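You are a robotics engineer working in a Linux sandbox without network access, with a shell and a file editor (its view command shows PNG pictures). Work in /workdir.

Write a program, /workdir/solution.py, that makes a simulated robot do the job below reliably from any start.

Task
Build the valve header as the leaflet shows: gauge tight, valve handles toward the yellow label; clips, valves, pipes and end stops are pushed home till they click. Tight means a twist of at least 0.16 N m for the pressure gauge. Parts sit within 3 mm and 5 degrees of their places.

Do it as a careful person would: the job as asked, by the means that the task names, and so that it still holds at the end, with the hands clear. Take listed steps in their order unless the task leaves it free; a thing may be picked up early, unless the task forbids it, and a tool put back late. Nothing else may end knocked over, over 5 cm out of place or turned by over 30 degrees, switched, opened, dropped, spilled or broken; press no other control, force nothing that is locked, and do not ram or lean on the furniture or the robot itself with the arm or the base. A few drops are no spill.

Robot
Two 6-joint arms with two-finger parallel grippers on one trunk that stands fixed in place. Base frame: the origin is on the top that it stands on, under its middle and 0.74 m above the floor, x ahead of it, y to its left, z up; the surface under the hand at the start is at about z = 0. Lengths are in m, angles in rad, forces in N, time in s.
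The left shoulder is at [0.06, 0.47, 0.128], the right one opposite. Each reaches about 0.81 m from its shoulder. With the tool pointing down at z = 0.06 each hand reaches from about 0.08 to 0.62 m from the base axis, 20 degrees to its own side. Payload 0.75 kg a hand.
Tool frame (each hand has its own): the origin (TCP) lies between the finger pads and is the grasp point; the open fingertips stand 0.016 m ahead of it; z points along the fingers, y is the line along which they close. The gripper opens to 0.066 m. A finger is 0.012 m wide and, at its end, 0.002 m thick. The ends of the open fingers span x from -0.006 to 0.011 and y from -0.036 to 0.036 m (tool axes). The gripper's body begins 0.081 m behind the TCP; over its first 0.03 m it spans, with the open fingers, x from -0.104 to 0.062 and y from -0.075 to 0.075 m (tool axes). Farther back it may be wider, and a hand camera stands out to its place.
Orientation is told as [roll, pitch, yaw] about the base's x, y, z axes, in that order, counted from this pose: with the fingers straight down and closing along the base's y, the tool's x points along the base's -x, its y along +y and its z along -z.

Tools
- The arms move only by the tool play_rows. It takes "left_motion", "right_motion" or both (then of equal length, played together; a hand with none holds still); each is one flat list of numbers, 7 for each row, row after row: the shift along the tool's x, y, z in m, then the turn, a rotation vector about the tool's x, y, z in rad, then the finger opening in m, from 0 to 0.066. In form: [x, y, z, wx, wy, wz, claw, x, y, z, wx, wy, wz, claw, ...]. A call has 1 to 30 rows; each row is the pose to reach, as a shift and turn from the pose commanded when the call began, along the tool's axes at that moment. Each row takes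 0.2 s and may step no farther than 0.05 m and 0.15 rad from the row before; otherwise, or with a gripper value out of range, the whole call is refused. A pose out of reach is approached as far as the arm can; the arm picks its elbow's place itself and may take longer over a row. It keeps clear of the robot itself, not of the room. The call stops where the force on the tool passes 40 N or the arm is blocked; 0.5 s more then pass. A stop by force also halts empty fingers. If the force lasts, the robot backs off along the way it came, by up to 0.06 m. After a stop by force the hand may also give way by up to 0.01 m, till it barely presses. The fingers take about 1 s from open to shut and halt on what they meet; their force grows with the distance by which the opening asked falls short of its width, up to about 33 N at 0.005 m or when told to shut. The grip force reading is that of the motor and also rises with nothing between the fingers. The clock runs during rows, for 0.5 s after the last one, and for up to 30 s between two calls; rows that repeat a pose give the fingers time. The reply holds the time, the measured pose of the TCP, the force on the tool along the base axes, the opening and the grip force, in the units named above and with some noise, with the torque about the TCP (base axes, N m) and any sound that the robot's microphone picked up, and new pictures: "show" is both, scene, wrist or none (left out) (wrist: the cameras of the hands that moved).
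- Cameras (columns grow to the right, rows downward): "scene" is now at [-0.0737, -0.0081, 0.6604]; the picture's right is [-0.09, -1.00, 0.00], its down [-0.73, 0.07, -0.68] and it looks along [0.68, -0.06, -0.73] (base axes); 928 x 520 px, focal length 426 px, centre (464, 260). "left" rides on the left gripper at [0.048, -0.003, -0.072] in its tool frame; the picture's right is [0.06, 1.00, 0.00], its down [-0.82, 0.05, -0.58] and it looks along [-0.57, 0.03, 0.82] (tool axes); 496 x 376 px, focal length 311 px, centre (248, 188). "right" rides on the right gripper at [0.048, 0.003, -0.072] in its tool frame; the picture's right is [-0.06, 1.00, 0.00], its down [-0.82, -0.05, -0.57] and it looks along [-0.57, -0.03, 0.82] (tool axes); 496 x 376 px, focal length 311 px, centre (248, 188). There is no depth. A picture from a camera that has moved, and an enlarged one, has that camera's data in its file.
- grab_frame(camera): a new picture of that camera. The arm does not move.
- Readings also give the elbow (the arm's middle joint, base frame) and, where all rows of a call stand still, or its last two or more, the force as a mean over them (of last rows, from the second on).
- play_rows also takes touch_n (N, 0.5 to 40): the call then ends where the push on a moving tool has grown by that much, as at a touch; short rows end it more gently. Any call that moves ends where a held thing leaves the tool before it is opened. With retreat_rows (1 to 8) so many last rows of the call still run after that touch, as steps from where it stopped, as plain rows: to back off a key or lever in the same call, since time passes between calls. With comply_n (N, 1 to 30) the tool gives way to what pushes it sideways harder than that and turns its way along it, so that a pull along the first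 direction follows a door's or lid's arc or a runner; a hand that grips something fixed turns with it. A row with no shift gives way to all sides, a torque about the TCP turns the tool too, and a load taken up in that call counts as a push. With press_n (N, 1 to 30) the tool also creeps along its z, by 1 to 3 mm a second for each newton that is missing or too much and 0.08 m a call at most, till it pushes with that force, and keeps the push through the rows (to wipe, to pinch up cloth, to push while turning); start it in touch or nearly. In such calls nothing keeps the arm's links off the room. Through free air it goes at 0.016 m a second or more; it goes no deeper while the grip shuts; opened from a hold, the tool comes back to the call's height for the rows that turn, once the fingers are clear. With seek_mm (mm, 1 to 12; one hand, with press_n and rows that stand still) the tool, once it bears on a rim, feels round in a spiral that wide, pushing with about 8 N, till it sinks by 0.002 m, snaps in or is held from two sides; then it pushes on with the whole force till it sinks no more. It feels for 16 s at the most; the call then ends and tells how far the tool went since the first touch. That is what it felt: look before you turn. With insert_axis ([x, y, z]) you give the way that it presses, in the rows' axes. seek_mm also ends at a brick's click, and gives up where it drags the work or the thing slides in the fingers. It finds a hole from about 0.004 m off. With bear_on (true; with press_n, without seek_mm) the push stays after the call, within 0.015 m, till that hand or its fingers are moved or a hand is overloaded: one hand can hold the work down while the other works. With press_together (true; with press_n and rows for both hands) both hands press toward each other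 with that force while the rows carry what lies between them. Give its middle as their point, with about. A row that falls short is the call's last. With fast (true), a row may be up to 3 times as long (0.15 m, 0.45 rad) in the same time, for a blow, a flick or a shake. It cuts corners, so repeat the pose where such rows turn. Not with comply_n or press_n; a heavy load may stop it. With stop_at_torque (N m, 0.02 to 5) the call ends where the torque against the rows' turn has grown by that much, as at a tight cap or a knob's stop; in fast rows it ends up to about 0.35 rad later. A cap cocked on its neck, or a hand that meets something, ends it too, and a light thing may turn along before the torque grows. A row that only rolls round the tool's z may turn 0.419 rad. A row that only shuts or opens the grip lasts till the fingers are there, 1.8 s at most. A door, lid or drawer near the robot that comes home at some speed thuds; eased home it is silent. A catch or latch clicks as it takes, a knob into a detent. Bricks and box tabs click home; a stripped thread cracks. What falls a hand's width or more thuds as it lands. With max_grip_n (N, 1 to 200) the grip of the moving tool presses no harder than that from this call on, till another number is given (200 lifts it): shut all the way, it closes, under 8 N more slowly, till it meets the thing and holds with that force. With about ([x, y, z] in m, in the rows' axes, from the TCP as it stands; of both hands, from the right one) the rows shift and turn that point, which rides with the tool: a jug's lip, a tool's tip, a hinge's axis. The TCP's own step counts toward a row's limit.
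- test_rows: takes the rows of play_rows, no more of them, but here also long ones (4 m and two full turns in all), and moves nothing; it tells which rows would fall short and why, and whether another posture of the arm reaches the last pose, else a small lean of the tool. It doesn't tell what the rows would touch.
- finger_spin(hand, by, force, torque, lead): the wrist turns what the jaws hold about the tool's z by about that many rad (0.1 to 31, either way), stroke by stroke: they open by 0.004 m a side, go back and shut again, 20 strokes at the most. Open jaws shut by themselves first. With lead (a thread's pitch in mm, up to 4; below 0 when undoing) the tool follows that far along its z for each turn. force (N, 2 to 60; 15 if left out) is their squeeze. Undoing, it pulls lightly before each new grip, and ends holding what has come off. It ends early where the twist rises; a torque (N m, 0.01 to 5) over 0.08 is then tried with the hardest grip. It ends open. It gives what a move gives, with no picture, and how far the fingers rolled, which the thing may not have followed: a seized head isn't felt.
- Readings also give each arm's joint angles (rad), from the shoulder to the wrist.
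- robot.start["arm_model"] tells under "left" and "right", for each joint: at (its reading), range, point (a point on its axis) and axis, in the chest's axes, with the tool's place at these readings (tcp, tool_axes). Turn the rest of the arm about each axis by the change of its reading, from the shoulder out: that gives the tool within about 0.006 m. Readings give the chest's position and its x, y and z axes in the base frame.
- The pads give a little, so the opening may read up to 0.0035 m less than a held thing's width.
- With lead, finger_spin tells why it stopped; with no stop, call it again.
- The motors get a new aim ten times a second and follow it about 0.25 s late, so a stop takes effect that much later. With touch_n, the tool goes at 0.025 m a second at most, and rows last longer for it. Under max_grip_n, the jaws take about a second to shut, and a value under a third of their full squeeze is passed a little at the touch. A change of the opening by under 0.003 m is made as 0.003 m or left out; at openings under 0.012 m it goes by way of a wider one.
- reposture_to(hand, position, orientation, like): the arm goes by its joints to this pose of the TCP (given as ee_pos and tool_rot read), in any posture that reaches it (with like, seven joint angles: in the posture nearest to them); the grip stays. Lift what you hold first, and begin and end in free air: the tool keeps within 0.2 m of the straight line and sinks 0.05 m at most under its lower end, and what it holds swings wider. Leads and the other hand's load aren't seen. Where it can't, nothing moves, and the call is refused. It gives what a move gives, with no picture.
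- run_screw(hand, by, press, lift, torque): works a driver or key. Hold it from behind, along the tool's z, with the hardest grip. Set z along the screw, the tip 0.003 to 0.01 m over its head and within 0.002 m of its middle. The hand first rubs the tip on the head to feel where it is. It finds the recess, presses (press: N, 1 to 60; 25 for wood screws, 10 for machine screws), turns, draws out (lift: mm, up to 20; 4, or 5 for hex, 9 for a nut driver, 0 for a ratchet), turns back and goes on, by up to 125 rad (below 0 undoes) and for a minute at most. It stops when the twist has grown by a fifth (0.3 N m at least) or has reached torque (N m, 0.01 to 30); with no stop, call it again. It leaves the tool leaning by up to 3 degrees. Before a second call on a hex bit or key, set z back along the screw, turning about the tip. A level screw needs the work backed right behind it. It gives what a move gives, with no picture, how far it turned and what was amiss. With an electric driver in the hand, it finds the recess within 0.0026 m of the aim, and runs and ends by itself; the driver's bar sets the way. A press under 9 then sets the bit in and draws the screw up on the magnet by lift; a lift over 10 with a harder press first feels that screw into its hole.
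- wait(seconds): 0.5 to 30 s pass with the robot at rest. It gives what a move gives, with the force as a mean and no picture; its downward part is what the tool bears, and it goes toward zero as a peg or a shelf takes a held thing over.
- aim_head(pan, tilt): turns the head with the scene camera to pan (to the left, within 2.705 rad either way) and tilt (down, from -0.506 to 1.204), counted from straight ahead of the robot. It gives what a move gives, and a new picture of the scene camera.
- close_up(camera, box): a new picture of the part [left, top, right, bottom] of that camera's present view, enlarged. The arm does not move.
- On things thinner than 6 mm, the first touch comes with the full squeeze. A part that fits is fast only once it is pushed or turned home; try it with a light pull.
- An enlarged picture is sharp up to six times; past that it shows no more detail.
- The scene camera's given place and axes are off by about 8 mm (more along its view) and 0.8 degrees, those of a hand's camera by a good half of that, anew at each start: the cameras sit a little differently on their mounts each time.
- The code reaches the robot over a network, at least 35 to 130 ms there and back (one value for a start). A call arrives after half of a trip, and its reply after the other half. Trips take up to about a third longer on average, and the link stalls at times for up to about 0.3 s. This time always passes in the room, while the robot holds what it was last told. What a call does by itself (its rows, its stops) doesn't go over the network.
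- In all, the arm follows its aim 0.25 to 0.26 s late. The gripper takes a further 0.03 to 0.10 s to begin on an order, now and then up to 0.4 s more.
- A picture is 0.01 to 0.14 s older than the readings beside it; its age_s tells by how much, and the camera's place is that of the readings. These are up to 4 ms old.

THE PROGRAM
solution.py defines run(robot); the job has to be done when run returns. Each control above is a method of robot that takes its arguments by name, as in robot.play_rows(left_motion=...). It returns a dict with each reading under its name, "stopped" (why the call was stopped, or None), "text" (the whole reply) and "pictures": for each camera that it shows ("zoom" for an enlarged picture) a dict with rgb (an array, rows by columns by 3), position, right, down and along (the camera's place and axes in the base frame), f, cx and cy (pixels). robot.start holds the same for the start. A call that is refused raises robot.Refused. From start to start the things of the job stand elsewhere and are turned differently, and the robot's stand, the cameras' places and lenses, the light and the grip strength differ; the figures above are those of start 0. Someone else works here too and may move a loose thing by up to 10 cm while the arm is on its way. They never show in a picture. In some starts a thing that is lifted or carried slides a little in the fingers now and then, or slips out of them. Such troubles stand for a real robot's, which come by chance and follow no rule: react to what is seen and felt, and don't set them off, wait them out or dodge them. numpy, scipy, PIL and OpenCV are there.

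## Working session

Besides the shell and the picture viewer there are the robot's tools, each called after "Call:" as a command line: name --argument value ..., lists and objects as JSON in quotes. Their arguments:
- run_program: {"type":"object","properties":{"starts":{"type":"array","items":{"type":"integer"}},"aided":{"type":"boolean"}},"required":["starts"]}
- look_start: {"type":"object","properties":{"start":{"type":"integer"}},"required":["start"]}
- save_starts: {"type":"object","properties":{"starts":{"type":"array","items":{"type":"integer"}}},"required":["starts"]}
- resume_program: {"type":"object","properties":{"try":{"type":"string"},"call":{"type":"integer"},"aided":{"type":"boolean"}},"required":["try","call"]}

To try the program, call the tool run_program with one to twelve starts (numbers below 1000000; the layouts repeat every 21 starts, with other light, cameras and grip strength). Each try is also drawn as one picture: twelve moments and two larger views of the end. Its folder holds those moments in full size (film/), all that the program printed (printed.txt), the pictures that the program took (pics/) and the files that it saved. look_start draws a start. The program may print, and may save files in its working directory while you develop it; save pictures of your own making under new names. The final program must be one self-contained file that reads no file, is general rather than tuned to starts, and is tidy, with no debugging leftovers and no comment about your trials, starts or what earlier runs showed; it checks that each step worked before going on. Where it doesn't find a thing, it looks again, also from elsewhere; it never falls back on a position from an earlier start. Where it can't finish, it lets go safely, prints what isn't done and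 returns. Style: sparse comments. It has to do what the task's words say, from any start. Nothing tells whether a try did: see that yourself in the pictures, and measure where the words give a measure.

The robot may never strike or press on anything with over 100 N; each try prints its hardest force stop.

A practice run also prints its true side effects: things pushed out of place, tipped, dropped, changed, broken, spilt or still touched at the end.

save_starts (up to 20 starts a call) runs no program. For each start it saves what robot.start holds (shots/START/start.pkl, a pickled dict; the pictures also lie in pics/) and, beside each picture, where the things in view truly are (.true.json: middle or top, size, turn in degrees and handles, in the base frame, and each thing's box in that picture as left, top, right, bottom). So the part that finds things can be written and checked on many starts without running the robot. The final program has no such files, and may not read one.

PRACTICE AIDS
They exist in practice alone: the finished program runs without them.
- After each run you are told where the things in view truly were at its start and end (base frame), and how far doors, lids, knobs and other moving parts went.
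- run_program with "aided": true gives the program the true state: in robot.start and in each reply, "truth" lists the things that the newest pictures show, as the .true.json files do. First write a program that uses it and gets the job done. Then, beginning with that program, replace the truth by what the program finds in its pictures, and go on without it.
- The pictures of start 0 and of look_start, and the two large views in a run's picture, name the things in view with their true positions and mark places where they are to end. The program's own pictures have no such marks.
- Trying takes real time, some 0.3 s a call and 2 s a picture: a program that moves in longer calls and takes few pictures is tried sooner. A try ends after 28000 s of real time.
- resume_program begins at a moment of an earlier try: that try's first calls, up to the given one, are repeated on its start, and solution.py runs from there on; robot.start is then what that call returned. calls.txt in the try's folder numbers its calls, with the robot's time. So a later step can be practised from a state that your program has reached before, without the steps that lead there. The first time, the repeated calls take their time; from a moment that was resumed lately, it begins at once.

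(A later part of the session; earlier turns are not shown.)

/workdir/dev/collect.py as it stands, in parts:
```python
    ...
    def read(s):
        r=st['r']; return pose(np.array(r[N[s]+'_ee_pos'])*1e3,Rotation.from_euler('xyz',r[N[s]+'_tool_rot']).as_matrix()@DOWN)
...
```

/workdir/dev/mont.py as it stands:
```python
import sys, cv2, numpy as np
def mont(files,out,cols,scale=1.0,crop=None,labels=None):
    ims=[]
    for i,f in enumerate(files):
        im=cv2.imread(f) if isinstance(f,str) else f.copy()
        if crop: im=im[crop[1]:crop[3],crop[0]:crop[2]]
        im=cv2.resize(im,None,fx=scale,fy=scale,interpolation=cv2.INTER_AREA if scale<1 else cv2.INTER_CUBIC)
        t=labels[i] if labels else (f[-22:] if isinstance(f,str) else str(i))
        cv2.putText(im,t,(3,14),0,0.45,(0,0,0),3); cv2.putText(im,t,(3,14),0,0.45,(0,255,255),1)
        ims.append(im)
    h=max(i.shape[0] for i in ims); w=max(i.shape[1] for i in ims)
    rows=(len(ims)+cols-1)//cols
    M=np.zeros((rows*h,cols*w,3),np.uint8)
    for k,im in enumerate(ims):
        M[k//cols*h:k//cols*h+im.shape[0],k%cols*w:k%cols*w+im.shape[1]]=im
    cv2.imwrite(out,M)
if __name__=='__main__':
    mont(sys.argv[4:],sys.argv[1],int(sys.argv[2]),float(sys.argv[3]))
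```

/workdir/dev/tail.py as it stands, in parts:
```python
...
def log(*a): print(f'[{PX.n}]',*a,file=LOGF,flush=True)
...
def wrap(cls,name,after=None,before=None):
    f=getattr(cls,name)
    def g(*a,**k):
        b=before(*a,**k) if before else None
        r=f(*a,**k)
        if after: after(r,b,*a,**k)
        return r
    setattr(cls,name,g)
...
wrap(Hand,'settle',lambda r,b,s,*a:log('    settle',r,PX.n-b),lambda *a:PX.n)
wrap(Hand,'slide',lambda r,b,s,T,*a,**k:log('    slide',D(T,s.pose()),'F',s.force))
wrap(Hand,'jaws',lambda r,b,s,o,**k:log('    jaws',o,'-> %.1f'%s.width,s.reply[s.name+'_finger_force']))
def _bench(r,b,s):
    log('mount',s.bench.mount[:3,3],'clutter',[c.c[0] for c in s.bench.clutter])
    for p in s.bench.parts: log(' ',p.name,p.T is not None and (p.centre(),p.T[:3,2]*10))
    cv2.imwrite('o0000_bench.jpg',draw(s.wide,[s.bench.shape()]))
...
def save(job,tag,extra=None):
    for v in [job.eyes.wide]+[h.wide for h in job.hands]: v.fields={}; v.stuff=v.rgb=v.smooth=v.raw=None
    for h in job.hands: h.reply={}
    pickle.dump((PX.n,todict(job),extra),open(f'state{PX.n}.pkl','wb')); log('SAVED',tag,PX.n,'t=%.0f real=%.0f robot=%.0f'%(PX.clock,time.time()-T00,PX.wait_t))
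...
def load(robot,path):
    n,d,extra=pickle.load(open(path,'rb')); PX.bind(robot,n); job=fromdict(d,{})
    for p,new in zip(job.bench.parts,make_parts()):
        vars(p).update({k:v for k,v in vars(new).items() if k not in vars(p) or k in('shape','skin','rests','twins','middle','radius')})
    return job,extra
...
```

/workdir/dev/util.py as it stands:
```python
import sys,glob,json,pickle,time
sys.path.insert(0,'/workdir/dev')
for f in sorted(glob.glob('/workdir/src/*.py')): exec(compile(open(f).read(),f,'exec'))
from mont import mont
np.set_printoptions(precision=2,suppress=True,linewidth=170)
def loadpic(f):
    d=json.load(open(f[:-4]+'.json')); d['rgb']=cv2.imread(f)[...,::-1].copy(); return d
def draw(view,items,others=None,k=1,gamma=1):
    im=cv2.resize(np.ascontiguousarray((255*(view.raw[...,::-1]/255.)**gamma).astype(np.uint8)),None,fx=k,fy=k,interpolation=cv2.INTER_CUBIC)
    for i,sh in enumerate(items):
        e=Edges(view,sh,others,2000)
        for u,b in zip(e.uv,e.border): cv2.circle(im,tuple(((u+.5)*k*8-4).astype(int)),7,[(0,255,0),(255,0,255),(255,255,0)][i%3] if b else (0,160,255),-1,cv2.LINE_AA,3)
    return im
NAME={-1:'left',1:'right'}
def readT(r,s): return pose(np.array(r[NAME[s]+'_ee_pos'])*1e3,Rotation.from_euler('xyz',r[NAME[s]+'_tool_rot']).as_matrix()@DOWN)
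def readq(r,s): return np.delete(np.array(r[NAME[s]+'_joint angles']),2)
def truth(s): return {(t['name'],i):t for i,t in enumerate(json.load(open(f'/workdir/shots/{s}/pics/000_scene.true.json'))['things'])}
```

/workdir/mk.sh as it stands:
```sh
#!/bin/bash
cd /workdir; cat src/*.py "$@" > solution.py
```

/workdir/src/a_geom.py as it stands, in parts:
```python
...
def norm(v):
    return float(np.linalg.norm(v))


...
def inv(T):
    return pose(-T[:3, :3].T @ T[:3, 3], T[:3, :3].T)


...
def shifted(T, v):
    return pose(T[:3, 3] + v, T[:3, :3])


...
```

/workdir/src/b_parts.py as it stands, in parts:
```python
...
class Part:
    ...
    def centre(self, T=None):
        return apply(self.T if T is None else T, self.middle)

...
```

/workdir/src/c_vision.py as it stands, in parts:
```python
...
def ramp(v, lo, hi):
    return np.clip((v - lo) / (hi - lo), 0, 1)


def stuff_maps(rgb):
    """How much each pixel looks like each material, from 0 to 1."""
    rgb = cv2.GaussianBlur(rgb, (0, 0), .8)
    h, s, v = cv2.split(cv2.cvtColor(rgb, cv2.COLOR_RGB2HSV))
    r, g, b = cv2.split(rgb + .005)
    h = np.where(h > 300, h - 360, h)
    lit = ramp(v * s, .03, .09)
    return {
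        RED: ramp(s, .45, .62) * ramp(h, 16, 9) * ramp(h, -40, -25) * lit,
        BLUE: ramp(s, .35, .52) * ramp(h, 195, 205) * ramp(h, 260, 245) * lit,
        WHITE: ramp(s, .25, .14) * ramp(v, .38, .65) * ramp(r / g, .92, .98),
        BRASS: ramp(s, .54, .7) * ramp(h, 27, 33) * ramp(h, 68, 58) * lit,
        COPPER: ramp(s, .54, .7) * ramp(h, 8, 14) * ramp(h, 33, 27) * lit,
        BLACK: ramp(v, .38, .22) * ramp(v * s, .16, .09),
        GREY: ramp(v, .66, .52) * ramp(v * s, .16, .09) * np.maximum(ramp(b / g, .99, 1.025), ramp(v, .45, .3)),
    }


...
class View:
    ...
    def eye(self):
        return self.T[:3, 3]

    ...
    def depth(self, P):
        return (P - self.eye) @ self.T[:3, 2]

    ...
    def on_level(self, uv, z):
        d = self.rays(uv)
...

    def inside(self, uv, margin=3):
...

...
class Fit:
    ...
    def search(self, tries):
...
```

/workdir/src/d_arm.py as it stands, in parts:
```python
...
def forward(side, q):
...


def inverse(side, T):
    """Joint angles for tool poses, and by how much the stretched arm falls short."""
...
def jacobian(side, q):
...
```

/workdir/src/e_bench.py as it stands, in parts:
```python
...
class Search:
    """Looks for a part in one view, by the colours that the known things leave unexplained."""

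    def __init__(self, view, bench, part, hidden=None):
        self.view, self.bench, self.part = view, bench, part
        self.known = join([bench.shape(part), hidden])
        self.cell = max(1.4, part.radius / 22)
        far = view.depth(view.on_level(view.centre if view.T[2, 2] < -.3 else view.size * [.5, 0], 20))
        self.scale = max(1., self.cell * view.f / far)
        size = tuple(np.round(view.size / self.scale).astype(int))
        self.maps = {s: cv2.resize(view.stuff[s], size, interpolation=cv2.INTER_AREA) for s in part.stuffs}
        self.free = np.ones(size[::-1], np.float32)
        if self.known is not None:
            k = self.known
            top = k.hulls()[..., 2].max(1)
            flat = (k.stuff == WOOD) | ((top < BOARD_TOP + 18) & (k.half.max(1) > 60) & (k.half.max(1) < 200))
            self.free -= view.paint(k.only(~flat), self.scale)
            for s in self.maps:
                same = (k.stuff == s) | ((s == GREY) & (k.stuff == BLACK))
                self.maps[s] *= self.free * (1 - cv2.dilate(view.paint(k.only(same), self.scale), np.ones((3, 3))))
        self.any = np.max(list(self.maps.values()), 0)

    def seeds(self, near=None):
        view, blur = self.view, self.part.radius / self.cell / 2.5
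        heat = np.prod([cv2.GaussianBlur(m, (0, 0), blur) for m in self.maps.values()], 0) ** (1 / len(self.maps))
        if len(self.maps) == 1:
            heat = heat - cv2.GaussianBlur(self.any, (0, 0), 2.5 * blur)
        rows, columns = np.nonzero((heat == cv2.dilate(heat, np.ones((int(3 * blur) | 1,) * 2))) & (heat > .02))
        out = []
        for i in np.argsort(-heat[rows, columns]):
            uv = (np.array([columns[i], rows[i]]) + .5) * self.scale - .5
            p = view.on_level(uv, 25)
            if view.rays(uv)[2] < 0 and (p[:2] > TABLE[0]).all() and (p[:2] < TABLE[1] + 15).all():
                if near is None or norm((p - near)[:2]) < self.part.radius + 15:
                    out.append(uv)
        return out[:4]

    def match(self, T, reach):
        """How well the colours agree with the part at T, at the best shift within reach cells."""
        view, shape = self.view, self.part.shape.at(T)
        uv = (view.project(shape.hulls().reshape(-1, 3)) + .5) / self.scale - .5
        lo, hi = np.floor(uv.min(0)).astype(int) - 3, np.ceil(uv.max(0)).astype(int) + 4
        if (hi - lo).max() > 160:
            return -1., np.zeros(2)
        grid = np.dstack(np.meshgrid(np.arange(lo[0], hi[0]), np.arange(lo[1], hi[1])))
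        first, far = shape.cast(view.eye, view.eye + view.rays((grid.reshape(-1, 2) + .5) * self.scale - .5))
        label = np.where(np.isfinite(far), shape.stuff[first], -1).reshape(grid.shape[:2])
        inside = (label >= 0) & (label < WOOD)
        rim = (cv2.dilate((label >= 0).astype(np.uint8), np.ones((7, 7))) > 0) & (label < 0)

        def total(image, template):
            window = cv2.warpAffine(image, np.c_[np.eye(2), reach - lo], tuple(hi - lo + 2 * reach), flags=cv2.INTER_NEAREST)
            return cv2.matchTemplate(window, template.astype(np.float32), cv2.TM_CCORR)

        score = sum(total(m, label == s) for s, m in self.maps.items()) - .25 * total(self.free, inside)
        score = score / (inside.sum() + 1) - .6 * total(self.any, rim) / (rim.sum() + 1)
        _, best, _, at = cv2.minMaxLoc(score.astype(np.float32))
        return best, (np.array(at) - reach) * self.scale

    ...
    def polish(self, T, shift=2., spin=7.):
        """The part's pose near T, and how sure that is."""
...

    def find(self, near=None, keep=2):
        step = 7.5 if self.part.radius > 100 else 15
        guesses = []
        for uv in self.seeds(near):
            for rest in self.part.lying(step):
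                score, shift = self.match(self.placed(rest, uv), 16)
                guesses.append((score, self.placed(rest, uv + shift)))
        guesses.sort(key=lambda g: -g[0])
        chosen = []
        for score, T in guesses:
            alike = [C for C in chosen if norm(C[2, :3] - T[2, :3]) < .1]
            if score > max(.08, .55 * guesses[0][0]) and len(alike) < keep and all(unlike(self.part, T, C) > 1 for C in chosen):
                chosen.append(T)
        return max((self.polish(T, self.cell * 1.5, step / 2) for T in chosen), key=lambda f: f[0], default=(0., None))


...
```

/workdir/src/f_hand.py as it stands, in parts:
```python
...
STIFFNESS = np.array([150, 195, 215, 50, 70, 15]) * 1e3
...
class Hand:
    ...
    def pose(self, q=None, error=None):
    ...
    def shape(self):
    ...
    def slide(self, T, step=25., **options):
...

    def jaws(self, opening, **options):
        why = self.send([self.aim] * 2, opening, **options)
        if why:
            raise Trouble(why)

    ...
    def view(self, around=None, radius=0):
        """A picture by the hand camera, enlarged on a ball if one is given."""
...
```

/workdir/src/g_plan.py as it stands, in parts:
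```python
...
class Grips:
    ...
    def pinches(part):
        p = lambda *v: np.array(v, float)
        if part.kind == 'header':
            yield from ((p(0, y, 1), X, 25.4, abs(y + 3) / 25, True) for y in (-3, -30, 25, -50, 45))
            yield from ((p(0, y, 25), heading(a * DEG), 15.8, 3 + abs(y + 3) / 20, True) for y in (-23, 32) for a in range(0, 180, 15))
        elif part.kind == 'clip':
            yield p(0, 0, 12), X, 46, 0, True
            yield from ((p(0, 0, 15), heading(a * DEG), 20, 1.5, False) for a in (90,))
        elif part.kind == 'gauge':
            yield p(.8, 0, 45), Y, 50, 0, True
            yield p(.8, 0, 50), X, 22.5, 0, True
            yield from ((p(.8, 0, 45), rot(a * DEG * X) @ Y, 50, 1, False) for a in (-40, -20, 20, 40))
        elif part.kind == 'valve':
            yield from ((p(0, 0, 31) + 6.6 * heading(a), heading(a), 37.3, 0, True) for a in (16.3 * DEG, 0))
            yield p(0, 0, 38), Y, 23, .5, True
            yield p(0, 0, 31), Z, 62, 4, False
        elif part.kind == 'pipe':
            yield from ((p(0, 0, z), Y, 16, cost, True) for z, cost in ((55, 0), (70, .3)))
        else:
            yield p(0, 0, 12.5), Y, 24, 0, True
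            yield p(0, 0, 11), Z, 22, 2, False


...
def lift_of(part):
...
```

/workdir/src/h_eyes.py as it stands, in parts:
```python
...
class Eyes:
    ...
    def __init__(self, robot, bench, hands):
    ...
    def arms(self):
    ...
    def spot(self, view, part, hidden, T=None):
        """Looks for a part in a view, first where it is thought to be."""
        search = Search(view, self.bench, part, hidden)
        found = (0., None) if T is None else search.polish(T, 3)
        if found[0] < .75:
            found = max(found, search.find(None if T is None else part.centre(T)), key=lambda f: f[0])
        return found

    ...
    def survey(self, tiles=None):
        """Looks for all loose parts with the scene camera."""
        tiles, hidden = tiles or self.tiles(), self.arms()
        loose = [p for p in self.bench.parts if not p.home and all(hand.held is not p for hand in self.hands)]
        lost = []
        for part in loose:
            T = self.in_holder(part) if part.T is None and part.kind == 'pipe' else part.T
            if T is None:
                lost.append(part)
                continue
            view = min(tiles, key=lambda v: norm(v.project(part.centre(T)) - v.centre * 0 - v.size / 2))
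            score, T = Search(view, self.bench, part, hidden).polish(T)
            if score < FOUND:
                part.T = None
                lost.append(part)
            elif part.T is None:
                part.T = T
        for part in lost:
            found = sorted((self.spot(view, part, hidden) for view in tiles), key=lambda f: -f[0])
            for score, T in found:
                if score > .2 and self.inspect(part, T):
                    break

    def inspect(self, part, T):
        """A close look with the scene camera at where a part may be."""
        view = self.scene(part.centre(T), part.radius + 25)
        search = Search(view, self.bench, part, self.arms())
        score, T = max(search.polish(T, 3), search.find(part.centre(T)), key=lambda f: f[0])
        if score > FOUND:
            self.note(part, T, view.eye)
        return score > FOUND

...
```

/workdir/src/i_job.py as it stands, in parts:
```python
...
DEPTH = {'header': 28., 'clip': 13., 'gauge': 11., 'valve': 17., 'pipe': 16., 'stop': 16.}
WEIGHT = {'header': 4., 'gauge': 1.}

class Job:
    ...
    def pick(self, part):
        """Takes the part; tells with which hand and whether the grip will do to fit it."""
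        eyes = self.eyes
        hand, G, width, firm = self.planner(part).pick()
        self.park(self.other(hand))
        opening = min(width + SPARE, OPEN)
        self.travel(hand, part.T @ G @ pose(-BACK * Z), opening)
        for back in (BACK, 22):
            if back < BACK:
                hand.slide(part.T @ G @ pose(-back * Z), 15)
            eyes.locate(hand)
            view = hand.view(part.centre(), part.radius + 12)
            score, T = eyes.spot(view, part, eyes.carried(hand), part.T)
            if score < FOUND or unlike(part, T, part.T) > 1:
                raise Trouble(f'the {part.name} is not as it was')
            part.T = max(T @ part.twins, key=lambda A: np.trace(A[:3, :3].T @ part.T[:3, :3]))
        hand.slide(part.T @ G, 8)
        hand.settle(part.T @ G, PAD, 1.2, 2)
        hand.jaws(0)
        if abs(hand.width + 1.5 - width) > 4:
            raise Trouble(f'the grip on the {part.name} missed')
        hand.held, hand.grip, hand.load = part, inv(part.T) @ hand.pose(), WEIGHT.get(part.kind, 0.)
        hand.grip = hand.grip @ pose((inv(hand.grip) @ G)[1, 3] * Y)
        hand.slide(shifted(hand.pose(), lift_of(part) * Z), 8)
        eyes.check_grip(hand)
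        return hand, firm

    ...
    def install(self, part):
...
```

```bash
cd /workdir; cat runs/013_start0/log.txt | grep -v '^ '; tail -22 runs/013_start2/log.txt | grep -v '^ '; ls runs/013_start0 | tr '\n' ' '
```

```text
[16] mount [416.7  43.5  14. ] clutter [array([178.3, -25.9, 135.8]), array([297.4, 492.2,   1.5])]
[16]   header (array([565.1,  38.8,  30.2]), array([ 0.1,  0. , 10. ]))
[16]   blue pipe (array([362.6, 279. ,  56.5]), array([-0. , -0.1, 10. ]))
[16]   white pipe (array([438.5, 278.3,  56.5]), array([-0., -0., 10.]))
[16]   red pipe (array([512.2, 277.3,  56.4]), array([-0.1, -0.1, 10. ]))
[16]   blue valve (array([ 285.5, -201.9,   12.2]), array([1.2, 9.9, 0.3]))
[16]   white valve (array([618.5, -67.3,  26.2]), array([ 9.3, -3.7,  0.3]))
[16]   red valve (array([ 590.4, -245.2,   26.1]), array([2.6, 9.7, 0.2]))
[16]   gauge (array([592.1, 351.2,  52.4]), array([-0.5,  0. , 10. ]))
[16]   first clip (array([602.3, 249.1,  26.7]), array([ 0.3,  0.2, 10. ]))
[16]   second clip (array([ 545.5, -199.7,   21.1]), array([ -0.,  -0., -10.]))
[16]   blue stop (array([ 470.3, -277.8,   24.6]), array([ 0.1, -0. , 10. ]))
[16]   white stop (array([516.7, 361.9,  24.5]), array([ 0., -0., 10.]))
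[16]   red stop (array([ 465.5, -342.9,   10.6]), array([ 0.1, -0.1, 10. ]))
[22]   locate left 0.48 n267 [-6.6 -1.9 -1.2][ 0.6  0.9 -0.1]
[22]   locate left 0.40 n339 [ 0.1 -0.9 -0.4][ 0.2  0.1 -0.3]
[22]   locate left 0.45 n295 [-0.4 -1.  -0.3][-0.2  0.  -0.2]
[22] lens left [ 0.7 -1.   1.1][ 0.   0.3 -0.1] [ 0.8 -0.   0.2  0.1  1.   0.6] [ 0.7 -1.7 -0.8]
[29]   locate right 0.44 n305 [ -7.3 -10.2   0.8][-1.1  0.9 -2.6]
[29]   locate right 0.43 n286 [-0.6  0.5 -0.7][-0.2 -0.1  0.3]
[29]   locate right 0.51 n261 [-0.4  1.1  0.1][ 0.2 -0.   0.2]
[29] lens right [-2.7  3.9  2.8][-0.   0.3 -0.1] [-0.1 -0.4  0.5 -0.2  1.1  2.2] [-5.2 -3.8 -1. ]
[30] SAVED prepared 30 t=56 real=55 robot=39
[30] plan header left w 25.4 firm True cost 3.0 z [-0.1 -5.  -8.7] at [565.1  38.8  30.2] 0s
[32]   locate left 0.37 n210 [-1.2  0.5 -0.1][0.  0.2 0.1]
[33]   spot header 0.48 [ 0.1  0.  -0. ][-0.2 -0.2 -0.1]
[34]     slide [ 0.8 -0.4  4. ][-0.2 -0.4 -0.1] F [10.1 -4.7  1.9]
[35]   locate left 0.41 n107 [ 0.2  0.3 -1.1][-0.2 -0.   0. ]
[36]   spot header 0.48 [0.3 0.1 0. ][ 0.1 -0.5  0. ]
[37]     slide [-1.9  0.6 -1.1][ 0.1  0.5 -0.2] F [-5.   3.5 -1.1]
[39]     settle [-0.4  0.3 -0.4] 2
[40]     jaws 0 -> 25.8 33.3
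[41]     slide [ 1.   0.6 -6.6][0.5 0.3 0.3] F [10.4 -5.1 -6.1]
[42]   grip 0.41 w25.8 [-1.1 -0.5  4.5][ 0.5 -6.9  0. ] [(array([577.,  40.,  59.]), 90.0, 9)]
[42]  put False [560.  43.  30.] z [-0.1 -6.  -8. ] 1s
[44]   locate left 0.28 n52 [ 1.5  0.1 -2.4][ 0.  -0.7  0.2]
[45]   grip 0.43 w25.8 [-3.7  0.1  4.4][-0.1 -7.2 -0.1] [(array([567.,  43.,  59.]), 90.0, 9)]
[46]     slide [-0.  -0.6  2. ][ 0.2 -0.3 -0.1] F [ 8.2 -3.4 -5.7]
[47]     slide [ 0.2 -1.1  4.4][-0.6 -0.2  0.3] F [-6.5  3.6 -5.5]
[48]     jaws 39.3 -> 39.8 0.1
[49]     slide [0.6 1.4 1.3][-0.  -0.1 -0.3] F [-4.1  2.4 -1.3]
[49] plan header left w 25.4 firm True cost 2.4 z [ 0.1 -5.1 -8.6] at [560.6  38.9  33.9] 0s
[51]   locate left 0.25 n222 [ 0.   0.4 -0.6][-0.2 -0.1  0.1]
[52]   spot header 0.43 [-0.5  0.8 -0.2][-2.1 -0.1 -0.6]
[53]     slide [-0.8  0.6 -1.9][ 0.1  0.2 -0.3] F [-1.8  0.3 -1.2]
[54]   locate left 0.37 n112 [ 0.2  0.4 -0.6][-0.1  0.1  0.1]
[55]   spot header 0.39 [ 0.  -0.4 -0.1][-0.4 -0.9  0. ]
[55] Traceback (most recent call last):
<run_path>.Trouble: the header is not as it was

[55] END t=91 real=101 robot=79
[31] SAVED prepared 31 t=54 real=55 robot=39
[31] plan header right w 15.8 firm True cost 5.7 z [ 4.9  5.  -7.1] at [582.4  64.3  30.2] 0s
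[33]   locate right 0.45 n361 [0.7 0.4 0.8][-0.  -0.   0.1]
[34]   spot header 0.52 [-0.3 -0.4  0.1][-0.1  0.1 -0.3]
[35]     slide [-1.5  0.5 -0.8][0.1 0.1 0.3] F [1.8 0.8 0.4]
[36]   locate right 0.42 n240 [ 1.  -0.1  0.3][-0.  0. -0.]
[37]   spot header 0.00 False
[37] Traceback (most recent call last):
<run_path>.Trouble: the header is not as it was

[37] END t=63 real=64 robot=46
calls.txt film film.png log.txt o0000_bench.jpg o0022_loc0.jpg o0029_loc0.jpg o0032_loc0.jpg o0033_spot.jpg o0035_loc0.jpg o0036_spot.jpg o0042_grip0.jpg o0044_loc0.jpg o0045_grip0.jpg o0051_loc0.jpg o0052_spot.jpg o0054_loc0.jpg o0055_spot.jpg pics printed.txt solution.py state30.pkl 
```

```bash
cd /workdir/runs; python3 ../dev/mont.py ../view/a.png 3 0.9 013_start0/o00{33,36,42,45,55}_{spot,grip0}.jpg 013_start2/o0034_spot.jpg 2>/dev/null || python3 ../dev/mont.py ../view/a.png 3 0.9 013_start0/o0033_spot.jpg 013_start0/o0036_spot.jpg 013_start0/o0042_grip0.jpg 013_start0/o0045_grip0.jpg 013_start2/o0034_spot.jpg 013_start2/pics/037_zoom.png; cat 013_start0/calls.txt | sed -n 1,16p | tr '\n' ';'
```

```text
1 1.9 s reposture_to;2 4.0 s reposture_to;3 5.2 s aim_head;4 5.4 s close_up;5 5.6 s close_up;6 5.8 s close_up;7 8.8 s close_up;8 10.3 s close_up;9 11.8 s close_up;10 12.5 s close_up;11 13.8 s close_up;12 15.9 s close_up;13 17.6 s close_up;14 18.3 s close_up;15 19.1 s close_up;16 19.7 s close_up;[ WARN:0@0.019] global loadsave.cpp:275 findDecoder imread_('013_start2/pics/037_zoom.png'): can't open/read file: check file path/integrity
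Traceback (most recent call last):
  File "/workdir/runs/../dev/mont.py", line 18, in <module>
    mont(sys.argv[4:],sys.argv[1],int(sys.argv[2]),float(sys.argv[3]))
    ~~~~^^^^^^^^^^^^^^^^^^^^^^^^^^^^^^^^^^^^^^^^^^^^^^^^^^^^^^^^^^^^^^
  File "/workdir/runs/../dev/mont.py", line 7, in mont
    im=cv2.resize(im,None,fx=scale,fy=scale,interpolation=cv2.INTER_AREA if scale<1 else cv2.INTER_CUBIC)
cv2.error: OpenCV(4.12.0) /io/opencv/modules/imgproc/src/resize.cpp:4208: error: (-215:Assertion failed) !ssize.empty() in function 'resize'
```

View /workdir/view/a.png

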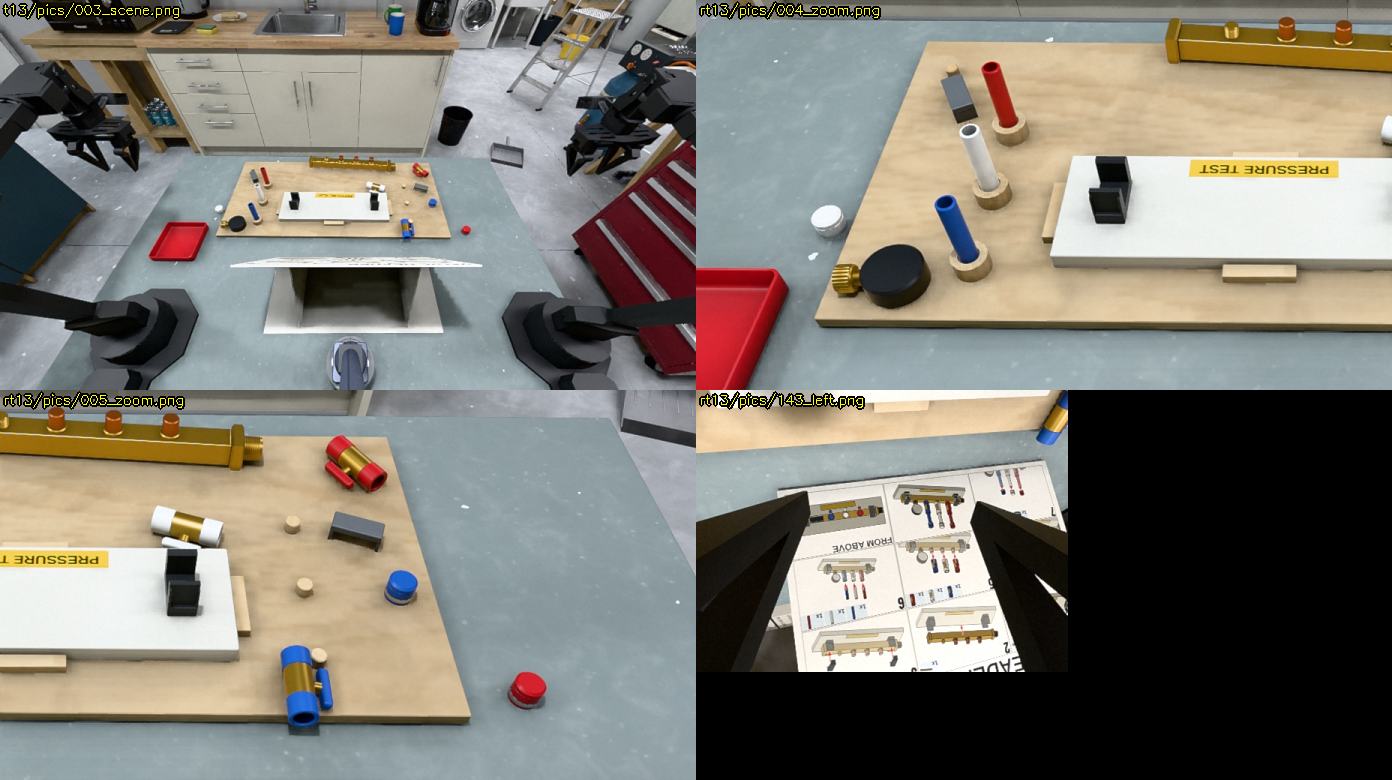

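```bash
cd /workdir/runs; sed -i 's/    ims=\[\]/    import os; ims=[]; files=[f for f in files if not isinstance(f,str) or os.path.exists(f)]/' ../dev/mont.py; ls 013_start2/pics | tail -4; python3 ../dev/mont.py ../view/a.png 3 0.8 013_start0/o0033_spot.jpg 013_start0/o0036_spot.jpg 013_start0/o0042_grip0.jpg 013_start0/o0045_grip0.jpg 013_start2/o0034_spot.jpg 013_start2/o0036_loc0.jpg
```

```text
044_right.json
044_right.png
045_zoom.json
045_zoom.png
```

View /workdir/view/a.png

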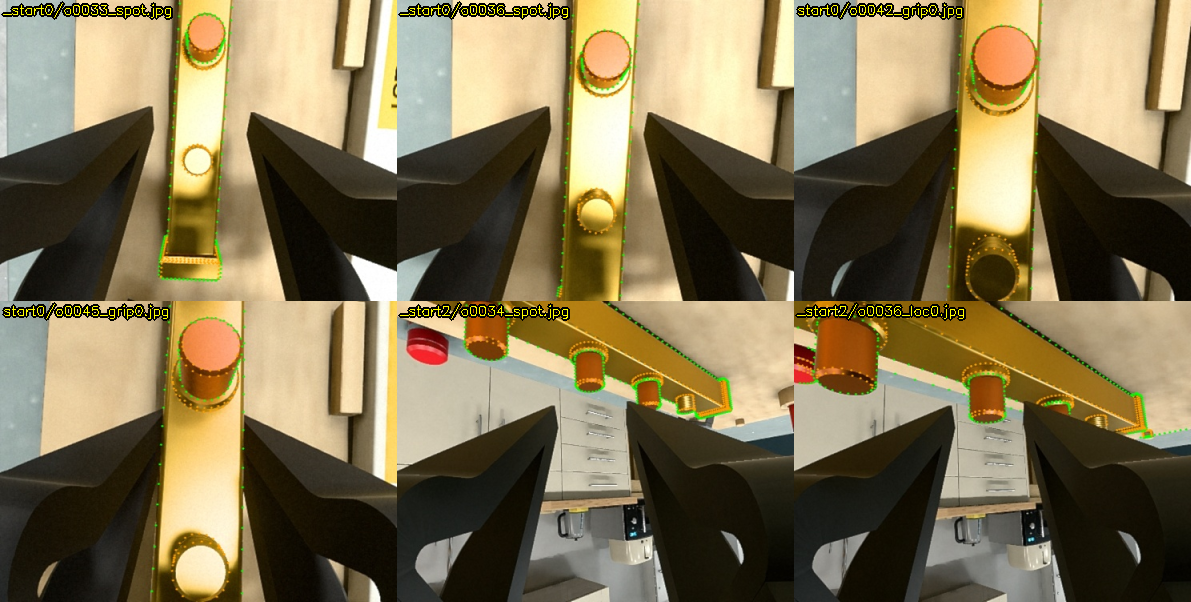

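```bash
cd /workdir; python3 - <<'EOF'
import re
def sub(f,a,b,n=1):
    s=open(f).read(); assert a in s,(f,a); open(f,'w').write(s.replace(a,b) if n==0 else s.replace(a,b,n))
open('dev/sub.py','w').write('''def sub(f,a,b,n=1):
    f=f if '/' in f else __import__('glob').glob('/workdir/src/'+f+'_*.py')[0]
    s=open(f).read(); assert a in s,(f,a); open(f,'w').write(s.replace(a,b) if n==0 else s.replace(a,b,n))
''')
exec(open('dev/sub.py').read())
sub('c',"BRASS: ramp(s, .54, .7) * ramp(h, 27, 33) * ramp(h, 68, 58) * lit,","BRASS: np.maximum(ramp(s, .54, .7) * ramp(h, 27, 33) * lit, ramp(v, .88, .95) * ramp(h, 43, 47) * ramp(s, .25, .36)) * ramp(h, 68, 58),")
sub('e',"""        far = view.depth(view.on_level(view.centre if view.T[2, 2] < -.3 else view.size * [.5, 0], 20))
""","""        far = view.depth(view.on_level(view.size / 2, 20)) if near is None else max(view.depth(near), 60)
""")
sub('e',"def __init__(self, view, bench, part, hidden=None):\n        self.view, self.bench, self.part = view, bench, part","def __init__(self, view, bench, part, hidden=None, near=None):\n        self.view, self.bench, self.part, self.near = view, bench, part, near")
sub('e',"def seeds(self, near=None):\n        view, blur = self.view,","def seeds(self):\n        view, near, blur = self.view, self.near,")
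sub('e',"def find(self, near=None, keep=2):","def find(self, keep=2):")
sub('e',"self.seeds(near)","self.seeds()")
sub('e',"""        lo, hi = np.floor(uv.min(0)).astype(int) - 3, np.ceil(uv.max(0)).astype(int) + 4
        if (hi - lo).max() > 160:
            return -1., np.zeros(2)
""","""        lo = np.maximum(np.floor(uv.min(0)) - 3, -reach).astype(int)
        hi = np.minimum(np.ceil(uv.max(0)) + 4, np.array(self.free.shape[::-1]) + reach).astype(int)
        if (hi - lo).min() < 4:
            return -1., np.zeros(2)
""")
sub('e',"""        score = score / (inside.sum() + 1) - .6""","""        shown = inside.sum() if reach else .3 * inside.sum() + .7 * total(self.free, inside)
        score = score / (shown + 1) - .6""")
sub('h',"""        search = Search(view, self.bench, part, hidden)
        found = (0., None) if T is None else search.polish(T, 3)
        if found[0] < .75:
            found = max(found, search.find(None if T is None else part.centre(T)), key=lambda f: f[0])
""","""        search = Search(view, self.bench, part, hidden, None if T is None else part.centre(T))
        found = (0., None) if T is None else search.polish(T, 3)
        if found[0] < .75:
            found = max(found, search.find(), key=lambda f: f[0])
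""")
sub('h',"""self.arms())
        score, T = max(search.polish(T, 3), search.find(part.centre(T)), key""","""self.arms(), part.centre(T))
        score, T = max(search.polish(T, 3), search.find(), key""")
sub('h'," - v.centre * 0","")
sub('g',"""((p(0, y, 1), X, 25.4, abs(y + 3) / 25, True) for y in (-3, -30, 25, -50, 45))""","""((p(0, y, 1), X, 25.4, 0, True) for y in (-5,))""")
sub('g',"for y in (-23, 32) for a in","for y in (-23,) for a in")
sub('dev/tail.py',"def _bench(","""SERVO=open('servo.pkl','wb')
wrap(Hand,'follow',lambda r,b,s,path,*a,**k:(pickle.dump(dict(side=s.side,q0=b[0],c0=b[1],path=np.array(path),cmd=inverse(s.side,s.aim)[0],q=s.q,load=s.load,trim=b[2],force=s.force,held=s.held and s.held.name),SERVO),SERVO.flush()),lambda s,*a,**k:(s.q,inverse(s.side,s.aim)[0],s.trim.copy()))
def _bench(""")
EOF
cat > dev/x.py <<'EOF'
def main(robot):
    job,_=load(robot,'/workdir/runs/013_start2/state31.pkl')
    job.install(job.bench['header']); save(job,'header')
EOF
./mk.sh dev/tail.py dev/x.py
```

```text
(no output)
```

Call:
resume_program --try "013_start2" --call 31 --aided true

```text
start 2: the program ran to its end; ended at 72 s after 13 calls; force stops 1, the hardest at 40 N; side effects: manifold bar is still touched; picture: runs/014_start2/film.png
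truly, at the start (base frame, m): brass header middle [0.575, 0.041, 0.039], turned 90.0 degrees; saddle clip middle [0.496, -0.232, 0.024], turned 131.0 degrees; saddle clip middle [0.64, 0.295, 0.016], turned 89.0 degrees; pressure gauge middle [0.354, 0.359, 0.025], turned 148.0 degrees; red push-fit valve middle [0.527, -0.185, 0.045], turned 90.0 degrees; white push-fit valve middle [0.472, -0.169, 0.024], turned 178.0 degrees; blue push-fit valve middle [0.386, -0.212, 0.024], turned -52.0 degrees; red pipe length middle [0.52, 0.285, 0.057], turned 90.0 degrees; white pipe length middle [0.445, 0.285, 0.057], turned 90.0 degrees; blue pipe length middle [0.37, 0.285, 0.057], turned 90.0 degrees; red end stop middle [0.672, -0.035, 0.011], turned -67.0 degrees; white end stop middle [0.479, 0.416, 0.011], turned -64.0 degrees; blue end stop middle [0.391, -0.297, 0.025], turned 128.0 degrees; leaflet middle [0.186, 0.146, 0.133], turned 88.0 degrees; header mount middle [0.425, 0.05, 0.042], turned 90.0 degrees; valve header board middle [0.485, 0.05, 0.016], turned 90.0 degrees
truly, at the end (base frame, m): brass header middle [0.562, 0.037, 0.051], turned 90.0 degrees; saddle clip middle [0.496, -0.232, 0.024], turned 131.0 degrees; saddle clip middle [0.64, 0.295, 0.016], turned 89.0 degrees; pressure gauge middle [0.354, 0.359, 0.025], turned 148.0 degrees; red push-fit valve middle [0.527, -0.185, 0.045], turned 90.0 degrees; white push-fit valve middle [0.472, -0.169, 0.024], turned 178.0 degrees; blue push-fit valve middle [0.386, -0.212, 0.024], turned -52.0 degrees; red pipe length middle [0.52, 0.285, 0.057], turned 90.0 degrees; white pipe length middle [0.445, 0.285, 0.057], turned 90.0 degrees; blue pipe length middle [0.37, 0.285, 0.057], turned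 90.0 degrees; red end stop middle [0.672, -0.035, 0.011], turned -67.0 degrees; white end stop middle [0.479, 0.416, 0.011], turned -64.0 degrees; blue end stop middle [0.391, -0.297, 0.025], turned 128.0 degrees; valve header board middle [0.485, 0.05, 0.016], turned 90.0 degrees; header mount middle [0.425, 0.05, 0.042], turned 90.0 degrees; scrap tray middle [0.3, 0.495, 0.013], turned 90.0 degrees
  ~~~~~~~~~~~^^^^^^^^^^^^^^^^^^^^^^^^^^^^^^^^^^^^^^^^^^^^^^^^^^^
  File "solution.py", line 1523, in travel
    hand.follow(route(hand, q, obstacles, hand.width if opening is None else opening), opening)
    ~~~~~~~~~~~^^^^^^^^^^^^^^^^^^^^^^^^^^^^^^^^^^^^^^^^^^^^^^^^^^^^^^^^^^^^^^^^^^^^^^^^^^^^^^^^
  File "solution.py", line 1683, in g
    r=f(*a,**k)
  File "solution.py", line 989, in follow
    raise Trouble(why)
<run_path>.Trouble: stopped in row 6 (right hand): the force on the tool passed its limit at 40 N (the readings are from after the stop); the commanded pose is now the measured one
```

```bash
cd /workdir; cat > dev/L <<'EOF'
#!/bin/bash
grep -v '^ ' /workdir/runs/$1/log.txt | cut -c1-${W:-190} | tail -${2:-40}
EOF
chmod +x dev/L; dev/L 014_start2; ls runs/014_start2/*.jpg runs/014_start2/film | tr '\n' ' '
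```

```text
[31] plan header right w 15.8 firm True cost 5.7 z [ 4.9  5.  -7.1] at [582.4  64.3  30.2] 0s
[33]   locate right 0.45 n368 [1.  0.5 0.9][-0.1 -0.   0. ]
[34]   spot header 0.82 [-0.2 -0.3  0.1][-0.1  0.1 -0.3]
[35]     slide [ 0.4 -0.6 -0.1][ 0.   0.1 -0. ] F [ 3.2  3.3 -0.1]
[36]   locate right 0.43 n246 [ 1.2 -0.2  0.6][0. 0. 0.]
[37]   spot header 0.79 [-0.3 -0.2 -0. ][-0.1 -0.  -0.1]
[38]     slide [ 1.5 -0.8  1. ][ 0.1 -0.1 -0. ] F [4.2 4.2 0.8]
[40]     settle [ 0.  -1.1 -1.8] 2
[41]     jaws 0 -> 15.2 28.6
[42]     slide [ -0.8  -2.5 -20.5][-1.5  1.  -0. ] F [  6.    4.5 -10.3]
[43]   grip 0.38 w15.2 [ 0.4 -0.1  0.1][ 0.1 -0.8 -0.5] [(array([573.,  38.,  53.]), 90.0, 2)]
[43]  put True [433.5  67.6  54.7] z [ 4.9  4.9 -7.2] 0s
[44]    ! play_rows stopped in row 6 (right hand): the force on the tool passed its limit at 40 N (the readings are from after the stop); the commanded pose is now the measured one []
[44] Traceback (most recent call last):
<run_path>.Trouble: stopped in row 6 (right hand): the force on the tool passed its limit at 40 N (the readings are from after the stop); the commanded pose is now the measured one

[44] END t=72 real=44 robot=16
runs/014_start2/o0033_loc0.jpg runs/014_start2/o0034_spot.jpg runs/014_start2/o0036_loc0.jpg runs/014_start2/o0037_spot.jpg runs/014_start2/o0043_grip0.jpg  runs/014_start2/film: 00_0s.png 01_5s.png 02_10s.png 03_16s.png 04_23s.png 05_30s.png 06_43s.png 07_54s.png 08_60s.png 09_66s.png 10_72s.png 11_72s.png 
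```

```bash
cd /workdir; python3 - <<'EOF'
exec(open('dev/sub.py').read())
sub('f',"    def jaws(self","""    def lift(self, height):
        \"\"\"Raises what is held, and learns its weight from how far the arm sags.\"\"\"
        T = shifted(self.pose(), height * Z)
        for _ in range(4):
            self.slide(T, 8, learn=False)
            sag = T[2, 3] - self.pose()[2, 3]
            if sag < 3.5:
                break
            self.load = min(self.load + .8 * sag / (jacobian(self.side, self.q)[2] ** 2 / STIFFNESS).sum(), 10)

    def jaws(self""")
sub('i',"hand.slide(shifted(hand.pose(), lift_of(part) * Z), 8)","hand.lift(lift_of(part))")
sub('i',"'header': 4.,","'header': 7.,")
sub('dev/tail.py',"'F',s.force))","'F',s.force,'load %.1f'%s.load))")
EOF
./mk.sh dev/tail.py dev/x.py
```

```text
(no output)
```

Call:
resume_program --try "013_start2" --call 31 --aided true

```text
start 2: the program ran to its end; ended at 71 s after 11 calls; force stops 1, the hardest at 40 N; side effects: manifold bar is still touched; manifold bar does not stay where it was left; picture: runs/015_start2/film.png
truly, at the start (base frame, m): brass header middle [0.575, 0.041, 0.039], turned 90.0 degrees; saddle clip middle [0.496, -0.232, 0.024], turned 131.0 degrees; saddle clip middle [0.64, 0.295, 0.016], turned 89.0 degrees; pressure gauge middle [0.354, 0.359, 0.025], turned 148.0 degrees; red push-fit valve middle [0.527, -0.185, 0.045], turned 90.0 degrees; white push-fit valve middle [0.472, -0.169, 0.024], turned 178.0 degrees; blue push-fit valve middle [0.386, -0.212, 0.024], turned -52.0 degrees; red pipe length middle [0.52, 0.285, 0.057], turned 90.0 degrees; white pipe length middle [0.445, 0.285, 0.057], turned 90.0 degrees; blue pipe length middle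 [0.37, 0.285, 0.057], turned 90.0 degrees; red end stop middle [0.672, -0.035, 0.011], turned -67.0 degrees; white end stop middle [0.479, 0.416, 0.011], turned -64.0 degrees; blue end stop middle [0.391, -0.297, 0.025], turned 128.0 degrees; leaflet middle [0.186, 0.146, 0.133], turned 88.0 degrees; header mount middle [0.425, 0.05, 0.042], turned 90.0 degrees; valve header board middle [0.485, 0.05, 0.016], turned 90.0 degrees
truly, at the end (base frame, m): brass header middle [0.572, 0.039, 0.052], turned 90.0 degrees; saddle clip middle [0.496, -0.232, 0.024], turned 131.0 degrees; saddle clip middle [0.64, 0.295, 0.016], turned 89.0 degrees; pressure gauge middle [0.354, 0.359, 0.025], turned 148.0 degrees; red push-fit valve middle [0.527, -0.185, 0.045], turned 90.0 degrees; white push-fit valve middle [0.472, -0.169, 0.024], turned 178.0 degrees; blue push-fit valve middle [0.386, -0.212, 0.024], turned -52.0 degrees; red pipe length middle [0.52, 0.285, 0.057], turned 90.0 degrees; white pipe length middle [0.445, 0.285, 0.057], turned 90.0 degrees; blue pipe length middle [0.37, 0.285, 0.057], turned 90.0 degrees; red end stop middle [0.672, -0.035, 0.011], turned -67.0 degrees; white end stop middle [0.479, 0.416, 0.011], turned -64.0 degrees; blue end stop middle [0.391, -0.297, 0.025], turned 128.0 degrees; valve header board middle [0.485, 0.05, 0.016], turned 90.0 degrees; header mount middle [0.425, 0.05, 0.042], turned 90.0 degrees; scrap tray middle [0.3, 0.495, 0.013], turned 90.0 degrees
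"solution.py", line 1021, in lift
    self.slide(T, 8, learn=False)
    ~~~~~~~~~~^^^^^^^^^^^^^^^^^^^
  File "solution.py", line 1693, in g
    r=f(*a,**k)
  File "solution.py", line 1004, in slide
    self.follow(self.straight(T, step), **options)
    ~~~~~~~~~~~^^^^^^^^^^^^^^^^^^^^^^^^^^^^^^^^^^^
  File "solution.py", line 1693, in g
    r=f(*a,**k)
  File "solution.py", line 989, in follow
    raise Trouble(why)
<run_path>.Trouble: stopped in row 8 (right hand): the force on the tool passed its limit at 40 N (the readings are from after the stop); the commanded pose is now the measured one
```

```bash
cd /workdir; dev/L 015_start2 8; python3 - <<'EOF'
import pickle,numpy as np
np.set_printoptions(precision=3,suppress=True,linewidth=170)
for r in ('014_start2','015_start2'):
  f=open(f'runs/{r}/servo.pkl','rb')
  while 1:
    try: d=pickle.load(f)
    except EOFError: break
    print(d['path'][-1],d['cmd']-d['path'][-1],d['q']-d['path'][-1],d['force'],d['load'])
EOF
python3 dev/mont.py view/a.png 2 0.8 runs/015_start2/film/11*.png runs/014_start2/o0043_grip0.jpg
```

```text
[38]     slide [-0.5  1.  -1.2][ 0.1 -0.1  0.4] F [ 9.9 10.3  0. ] load 0.0
[40]     settle [-2.1  0.4 -5.7] 2
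[41]     jaws 0 -> 15.2 28.4
[42]    ! play_rows stopped in row 8 (right hand): the force on the tool passed its limit at 40 N (the readings are from after the stop); the commanded pose is now the measured one []
[42] Traceback (most recent call last):
<run_path>.Trouble: stopped in row 8 (right hand): the force on the tool passed its limit at 40 N (the readings are from after the stop); the commanded pose is now the measured one

[42] END t=71 real=17 robot=13
[ 0.747  0.719  1.076  0.08   0.575 -0.095] [ 0.001 -0.027 -0.008  0.    -0.004  0.001] [ 0.005 -0.006  0.012 -0.007 -0.011  0.014] [4.5 5.9 0.5] 0.0
[ 0.749  0.843  0.925  0.067  0.603 -0.078] [-0.001 -0.026 -0.013  0.003  0.    -0.004] [-0.002  0.    -0.001  0.003  0.002 -0.002] [ 3.2  3.3 -0.1] 0.0
[ 0.751  0.935  0.801  0.062  0.634 -0.071] [-0.001 -0.027 -0.012  0.001 -0.001 -0.003] [-0.003  0.    -0.002  0.003 -0.    -0.004] [4.2 4.2 0.8] 0.0
[ 0.75   0.936  0.801  0.065  0.634 -0.075] [ 0.001 -0.027 -0.011  0.    -0.001 -0.001] [-0.002  0.001  0.002 -0.007  0.005  0.003] [-3.  -2.8 -0.6] 0.0
[ 0.751  0.937  0.796  0.058  0.64  -0.073] [ 0.001 -0.027 -0.012  0.    -0.001 -0.001] [-0.    -0.    -0.002  0.008 -0.002 -0.008] [7.6 7.  2. ] 0.0
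[ 0.752  0.91   0.722  0.059  0.742 -0.077] [ 0.001 -0.041 -0.019  0.001 -0.009 -0.001] [-0.     0.023  0.009 -0.008 -0.001  0.001] [  6.    4.5 -10.3] 4.0
[ 0.747  0.719  1.076  0.08   0.575 -0.095] [ 0.001 -0.027 -0.008  0.    -0.004  0.001] [ 0.004 -0.007  0.012  0.002 -0.002  0.005] [-3.9 -1.3 -1. ] 0.0
[ 0.75   0.843  0.923  0.066  0.606 -0.075] [-0.001 -0.025 -0.013 -0.001 -0.003 -0.001] [ 0.001  0.001 -0.    -0.002 -0.005 -0.   ] [2.2 2.6 0.9] 0.0
[ 0.75   0.936  0.799  0.064  0.638 -0.072] [-0.001 -0.027 -0.012  0.    -0.001 -0.001] [ 0.     0.001  0.003  0.009 -0.006 -0.012] [ 9.9 10.3  0. ] 0.0
[ 0.749  0.934  0.804  0.073  0.632 -0.084] [-0.001 -0.027 -0.013 -0.004  0.001  0.004] [-0.002  0.001  0.001 -0.003  0.005  0.002] [-4.2 -4.  -2. ] 0.0
[ 0.75   0.936  0.8    0.069  0.637 -0.081] [ 0.    -0.028 -0.014 -0.004  0.001  0.004] [-0.002 -0.002 -0.012 -0.001  0.008  0.001] [4.6 2.1 1. ] 0.0
```

View /workdir/view/a.png

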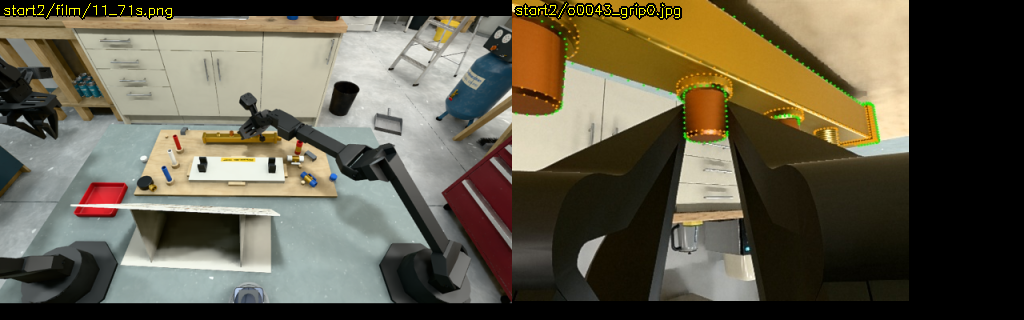

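```bash
cd /workdir; cat > dev/t3.py <<'EOF'
exec(open("/workdir/dev/util.py").read())
rows=[]
for st in (13,14,15,16):
    log=pickle.load(open(f'/workdir/runs/012_start{st}/log.pkl','rb'))
    for e in log:
        if e['tag']=='look':
            s=e['side']; r=e['r']; q=readq(r,s); qc=inverse(s,e['cmd'])[0]; J=jacobian(s,q); J[:3]/=1e3
            W=np.r_[r[NAME[s]+'_force'],r[NAME[s]+'_torque']]
            T=forward(s,q+1e-4*np.eye(7,6,-1)); body=T[:,2,3]-100*T[:,2,2]; lever=(body[0]-body[1:])*10
            rows.append((st,s,J.T@W,np.sign(qc-e['q0']),lever,q-qc,q,W))
for st in (13,14,15,16):
  for s in (-1,1):
    R=[r for r in rows if r[0]==st and r[1]==s]; out=[]
    for j in range(6):
        A=np.array([[r[3][j],r[3][j]*abs(r[4][j]),r[4][j]] for r in R]); y=np.array([r[2][j] for r in R])
        if j in (0,3,5): A=A[:,:1]
        c=np.linalg.lstsq(A,y,rcond=None)[0]; out.append(f'{c}±{np.std(y-A@c):.2f}')
    print(st,s,*out)
fr=np.array([.75,2.5,1.7,.13,.18,.12])
for q in ([.752,.91,.722,.059,.742,-.077],[.752,.91,.55,.059,.742,-.077],[.752,.7,1.0,.059,.742,-.077]):
    J=jacobian(1,np.array(q)); J[:3]/=1e3; A=np.linalg.inv(J.T)[:3]; print(np.linalg.norm(A*fr,axis=0))
EOF
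python3 dev/t3.py
```

```text
13 -1 [-0.11]±0.74 [ 3.56 -7.01  1.16]±0.94 [-5.99 12.06  0.14]±1.24 [-0.14]±0.20 [  0.68 -47.42 -59.1 ]±1.72 [-0.12]±0.04
13 1 [-0.08]±0.48 [-5.77 12.27 -0.02]±0.64 [-4.02  3.82  0.23]±1.12 [0.01]±0.16 [ 1.73 -8.41 61.9 ]±1.83 [-0.08]±0.02
14 -1 [-0.09]±0.76 [-5.07 10.6   0.79]±1.08 [-2.32 -2.07  0.44]±0.98 [-0.1]±0.29 [  0.11 -11.84 -59.04]±2.07 [-0.09]±0.03
14 1 [-0.05]±0.56 [-4.01  9.24  0.64]±1.01 [-10.73  24.71   1.8 ]±0.77 [-0.04]±0.21 [ 1.83 -7.55 57.58]±1.82 [-0.1]±0.03
15 -1 [-0.09]±0.94 [-2.23  4.96  0.89]±1.11 [-0.57 -7.61  0.55]±1.09 [-0.13]±0.22 [  0.11 -15.67 -57.92]±2.10 [-0.11]±0.04
15 1 [-0.08]±0.45 [-4.89 10.63 -0.01]±0.80 [  0.84 -12.14   0.16]±1.10 [-0.11]±0.19 [  1.53 -16.38  61.32]±1.85 [-0.08]±0.03
16 -1 [-0.13]±0.90 [-1.6   3.27  0.82]±1.03 [-2.04 -1.71 -0.23]±0.99 [-0.07]±0.25 [  0.22 -25.55 -64.32]±1.90 [-0.12]±0.03
16 1 [0.04]±0.42 [-4.87 10.78  0.16]±0.73 [-13.38  34.92   0.65]±1.22 [-0.03]±0.19 [ 1.81 -4.35 41.22]±1.66 [-0.09]±0.02
[ 1.31 16.31 21.64  0.24  1.2   0.32]
[ 1.31 23.66 32.    0.28  1.73  0.32]
[ 1.4  11.36 14.37  0.23  0.83  0.33]
```

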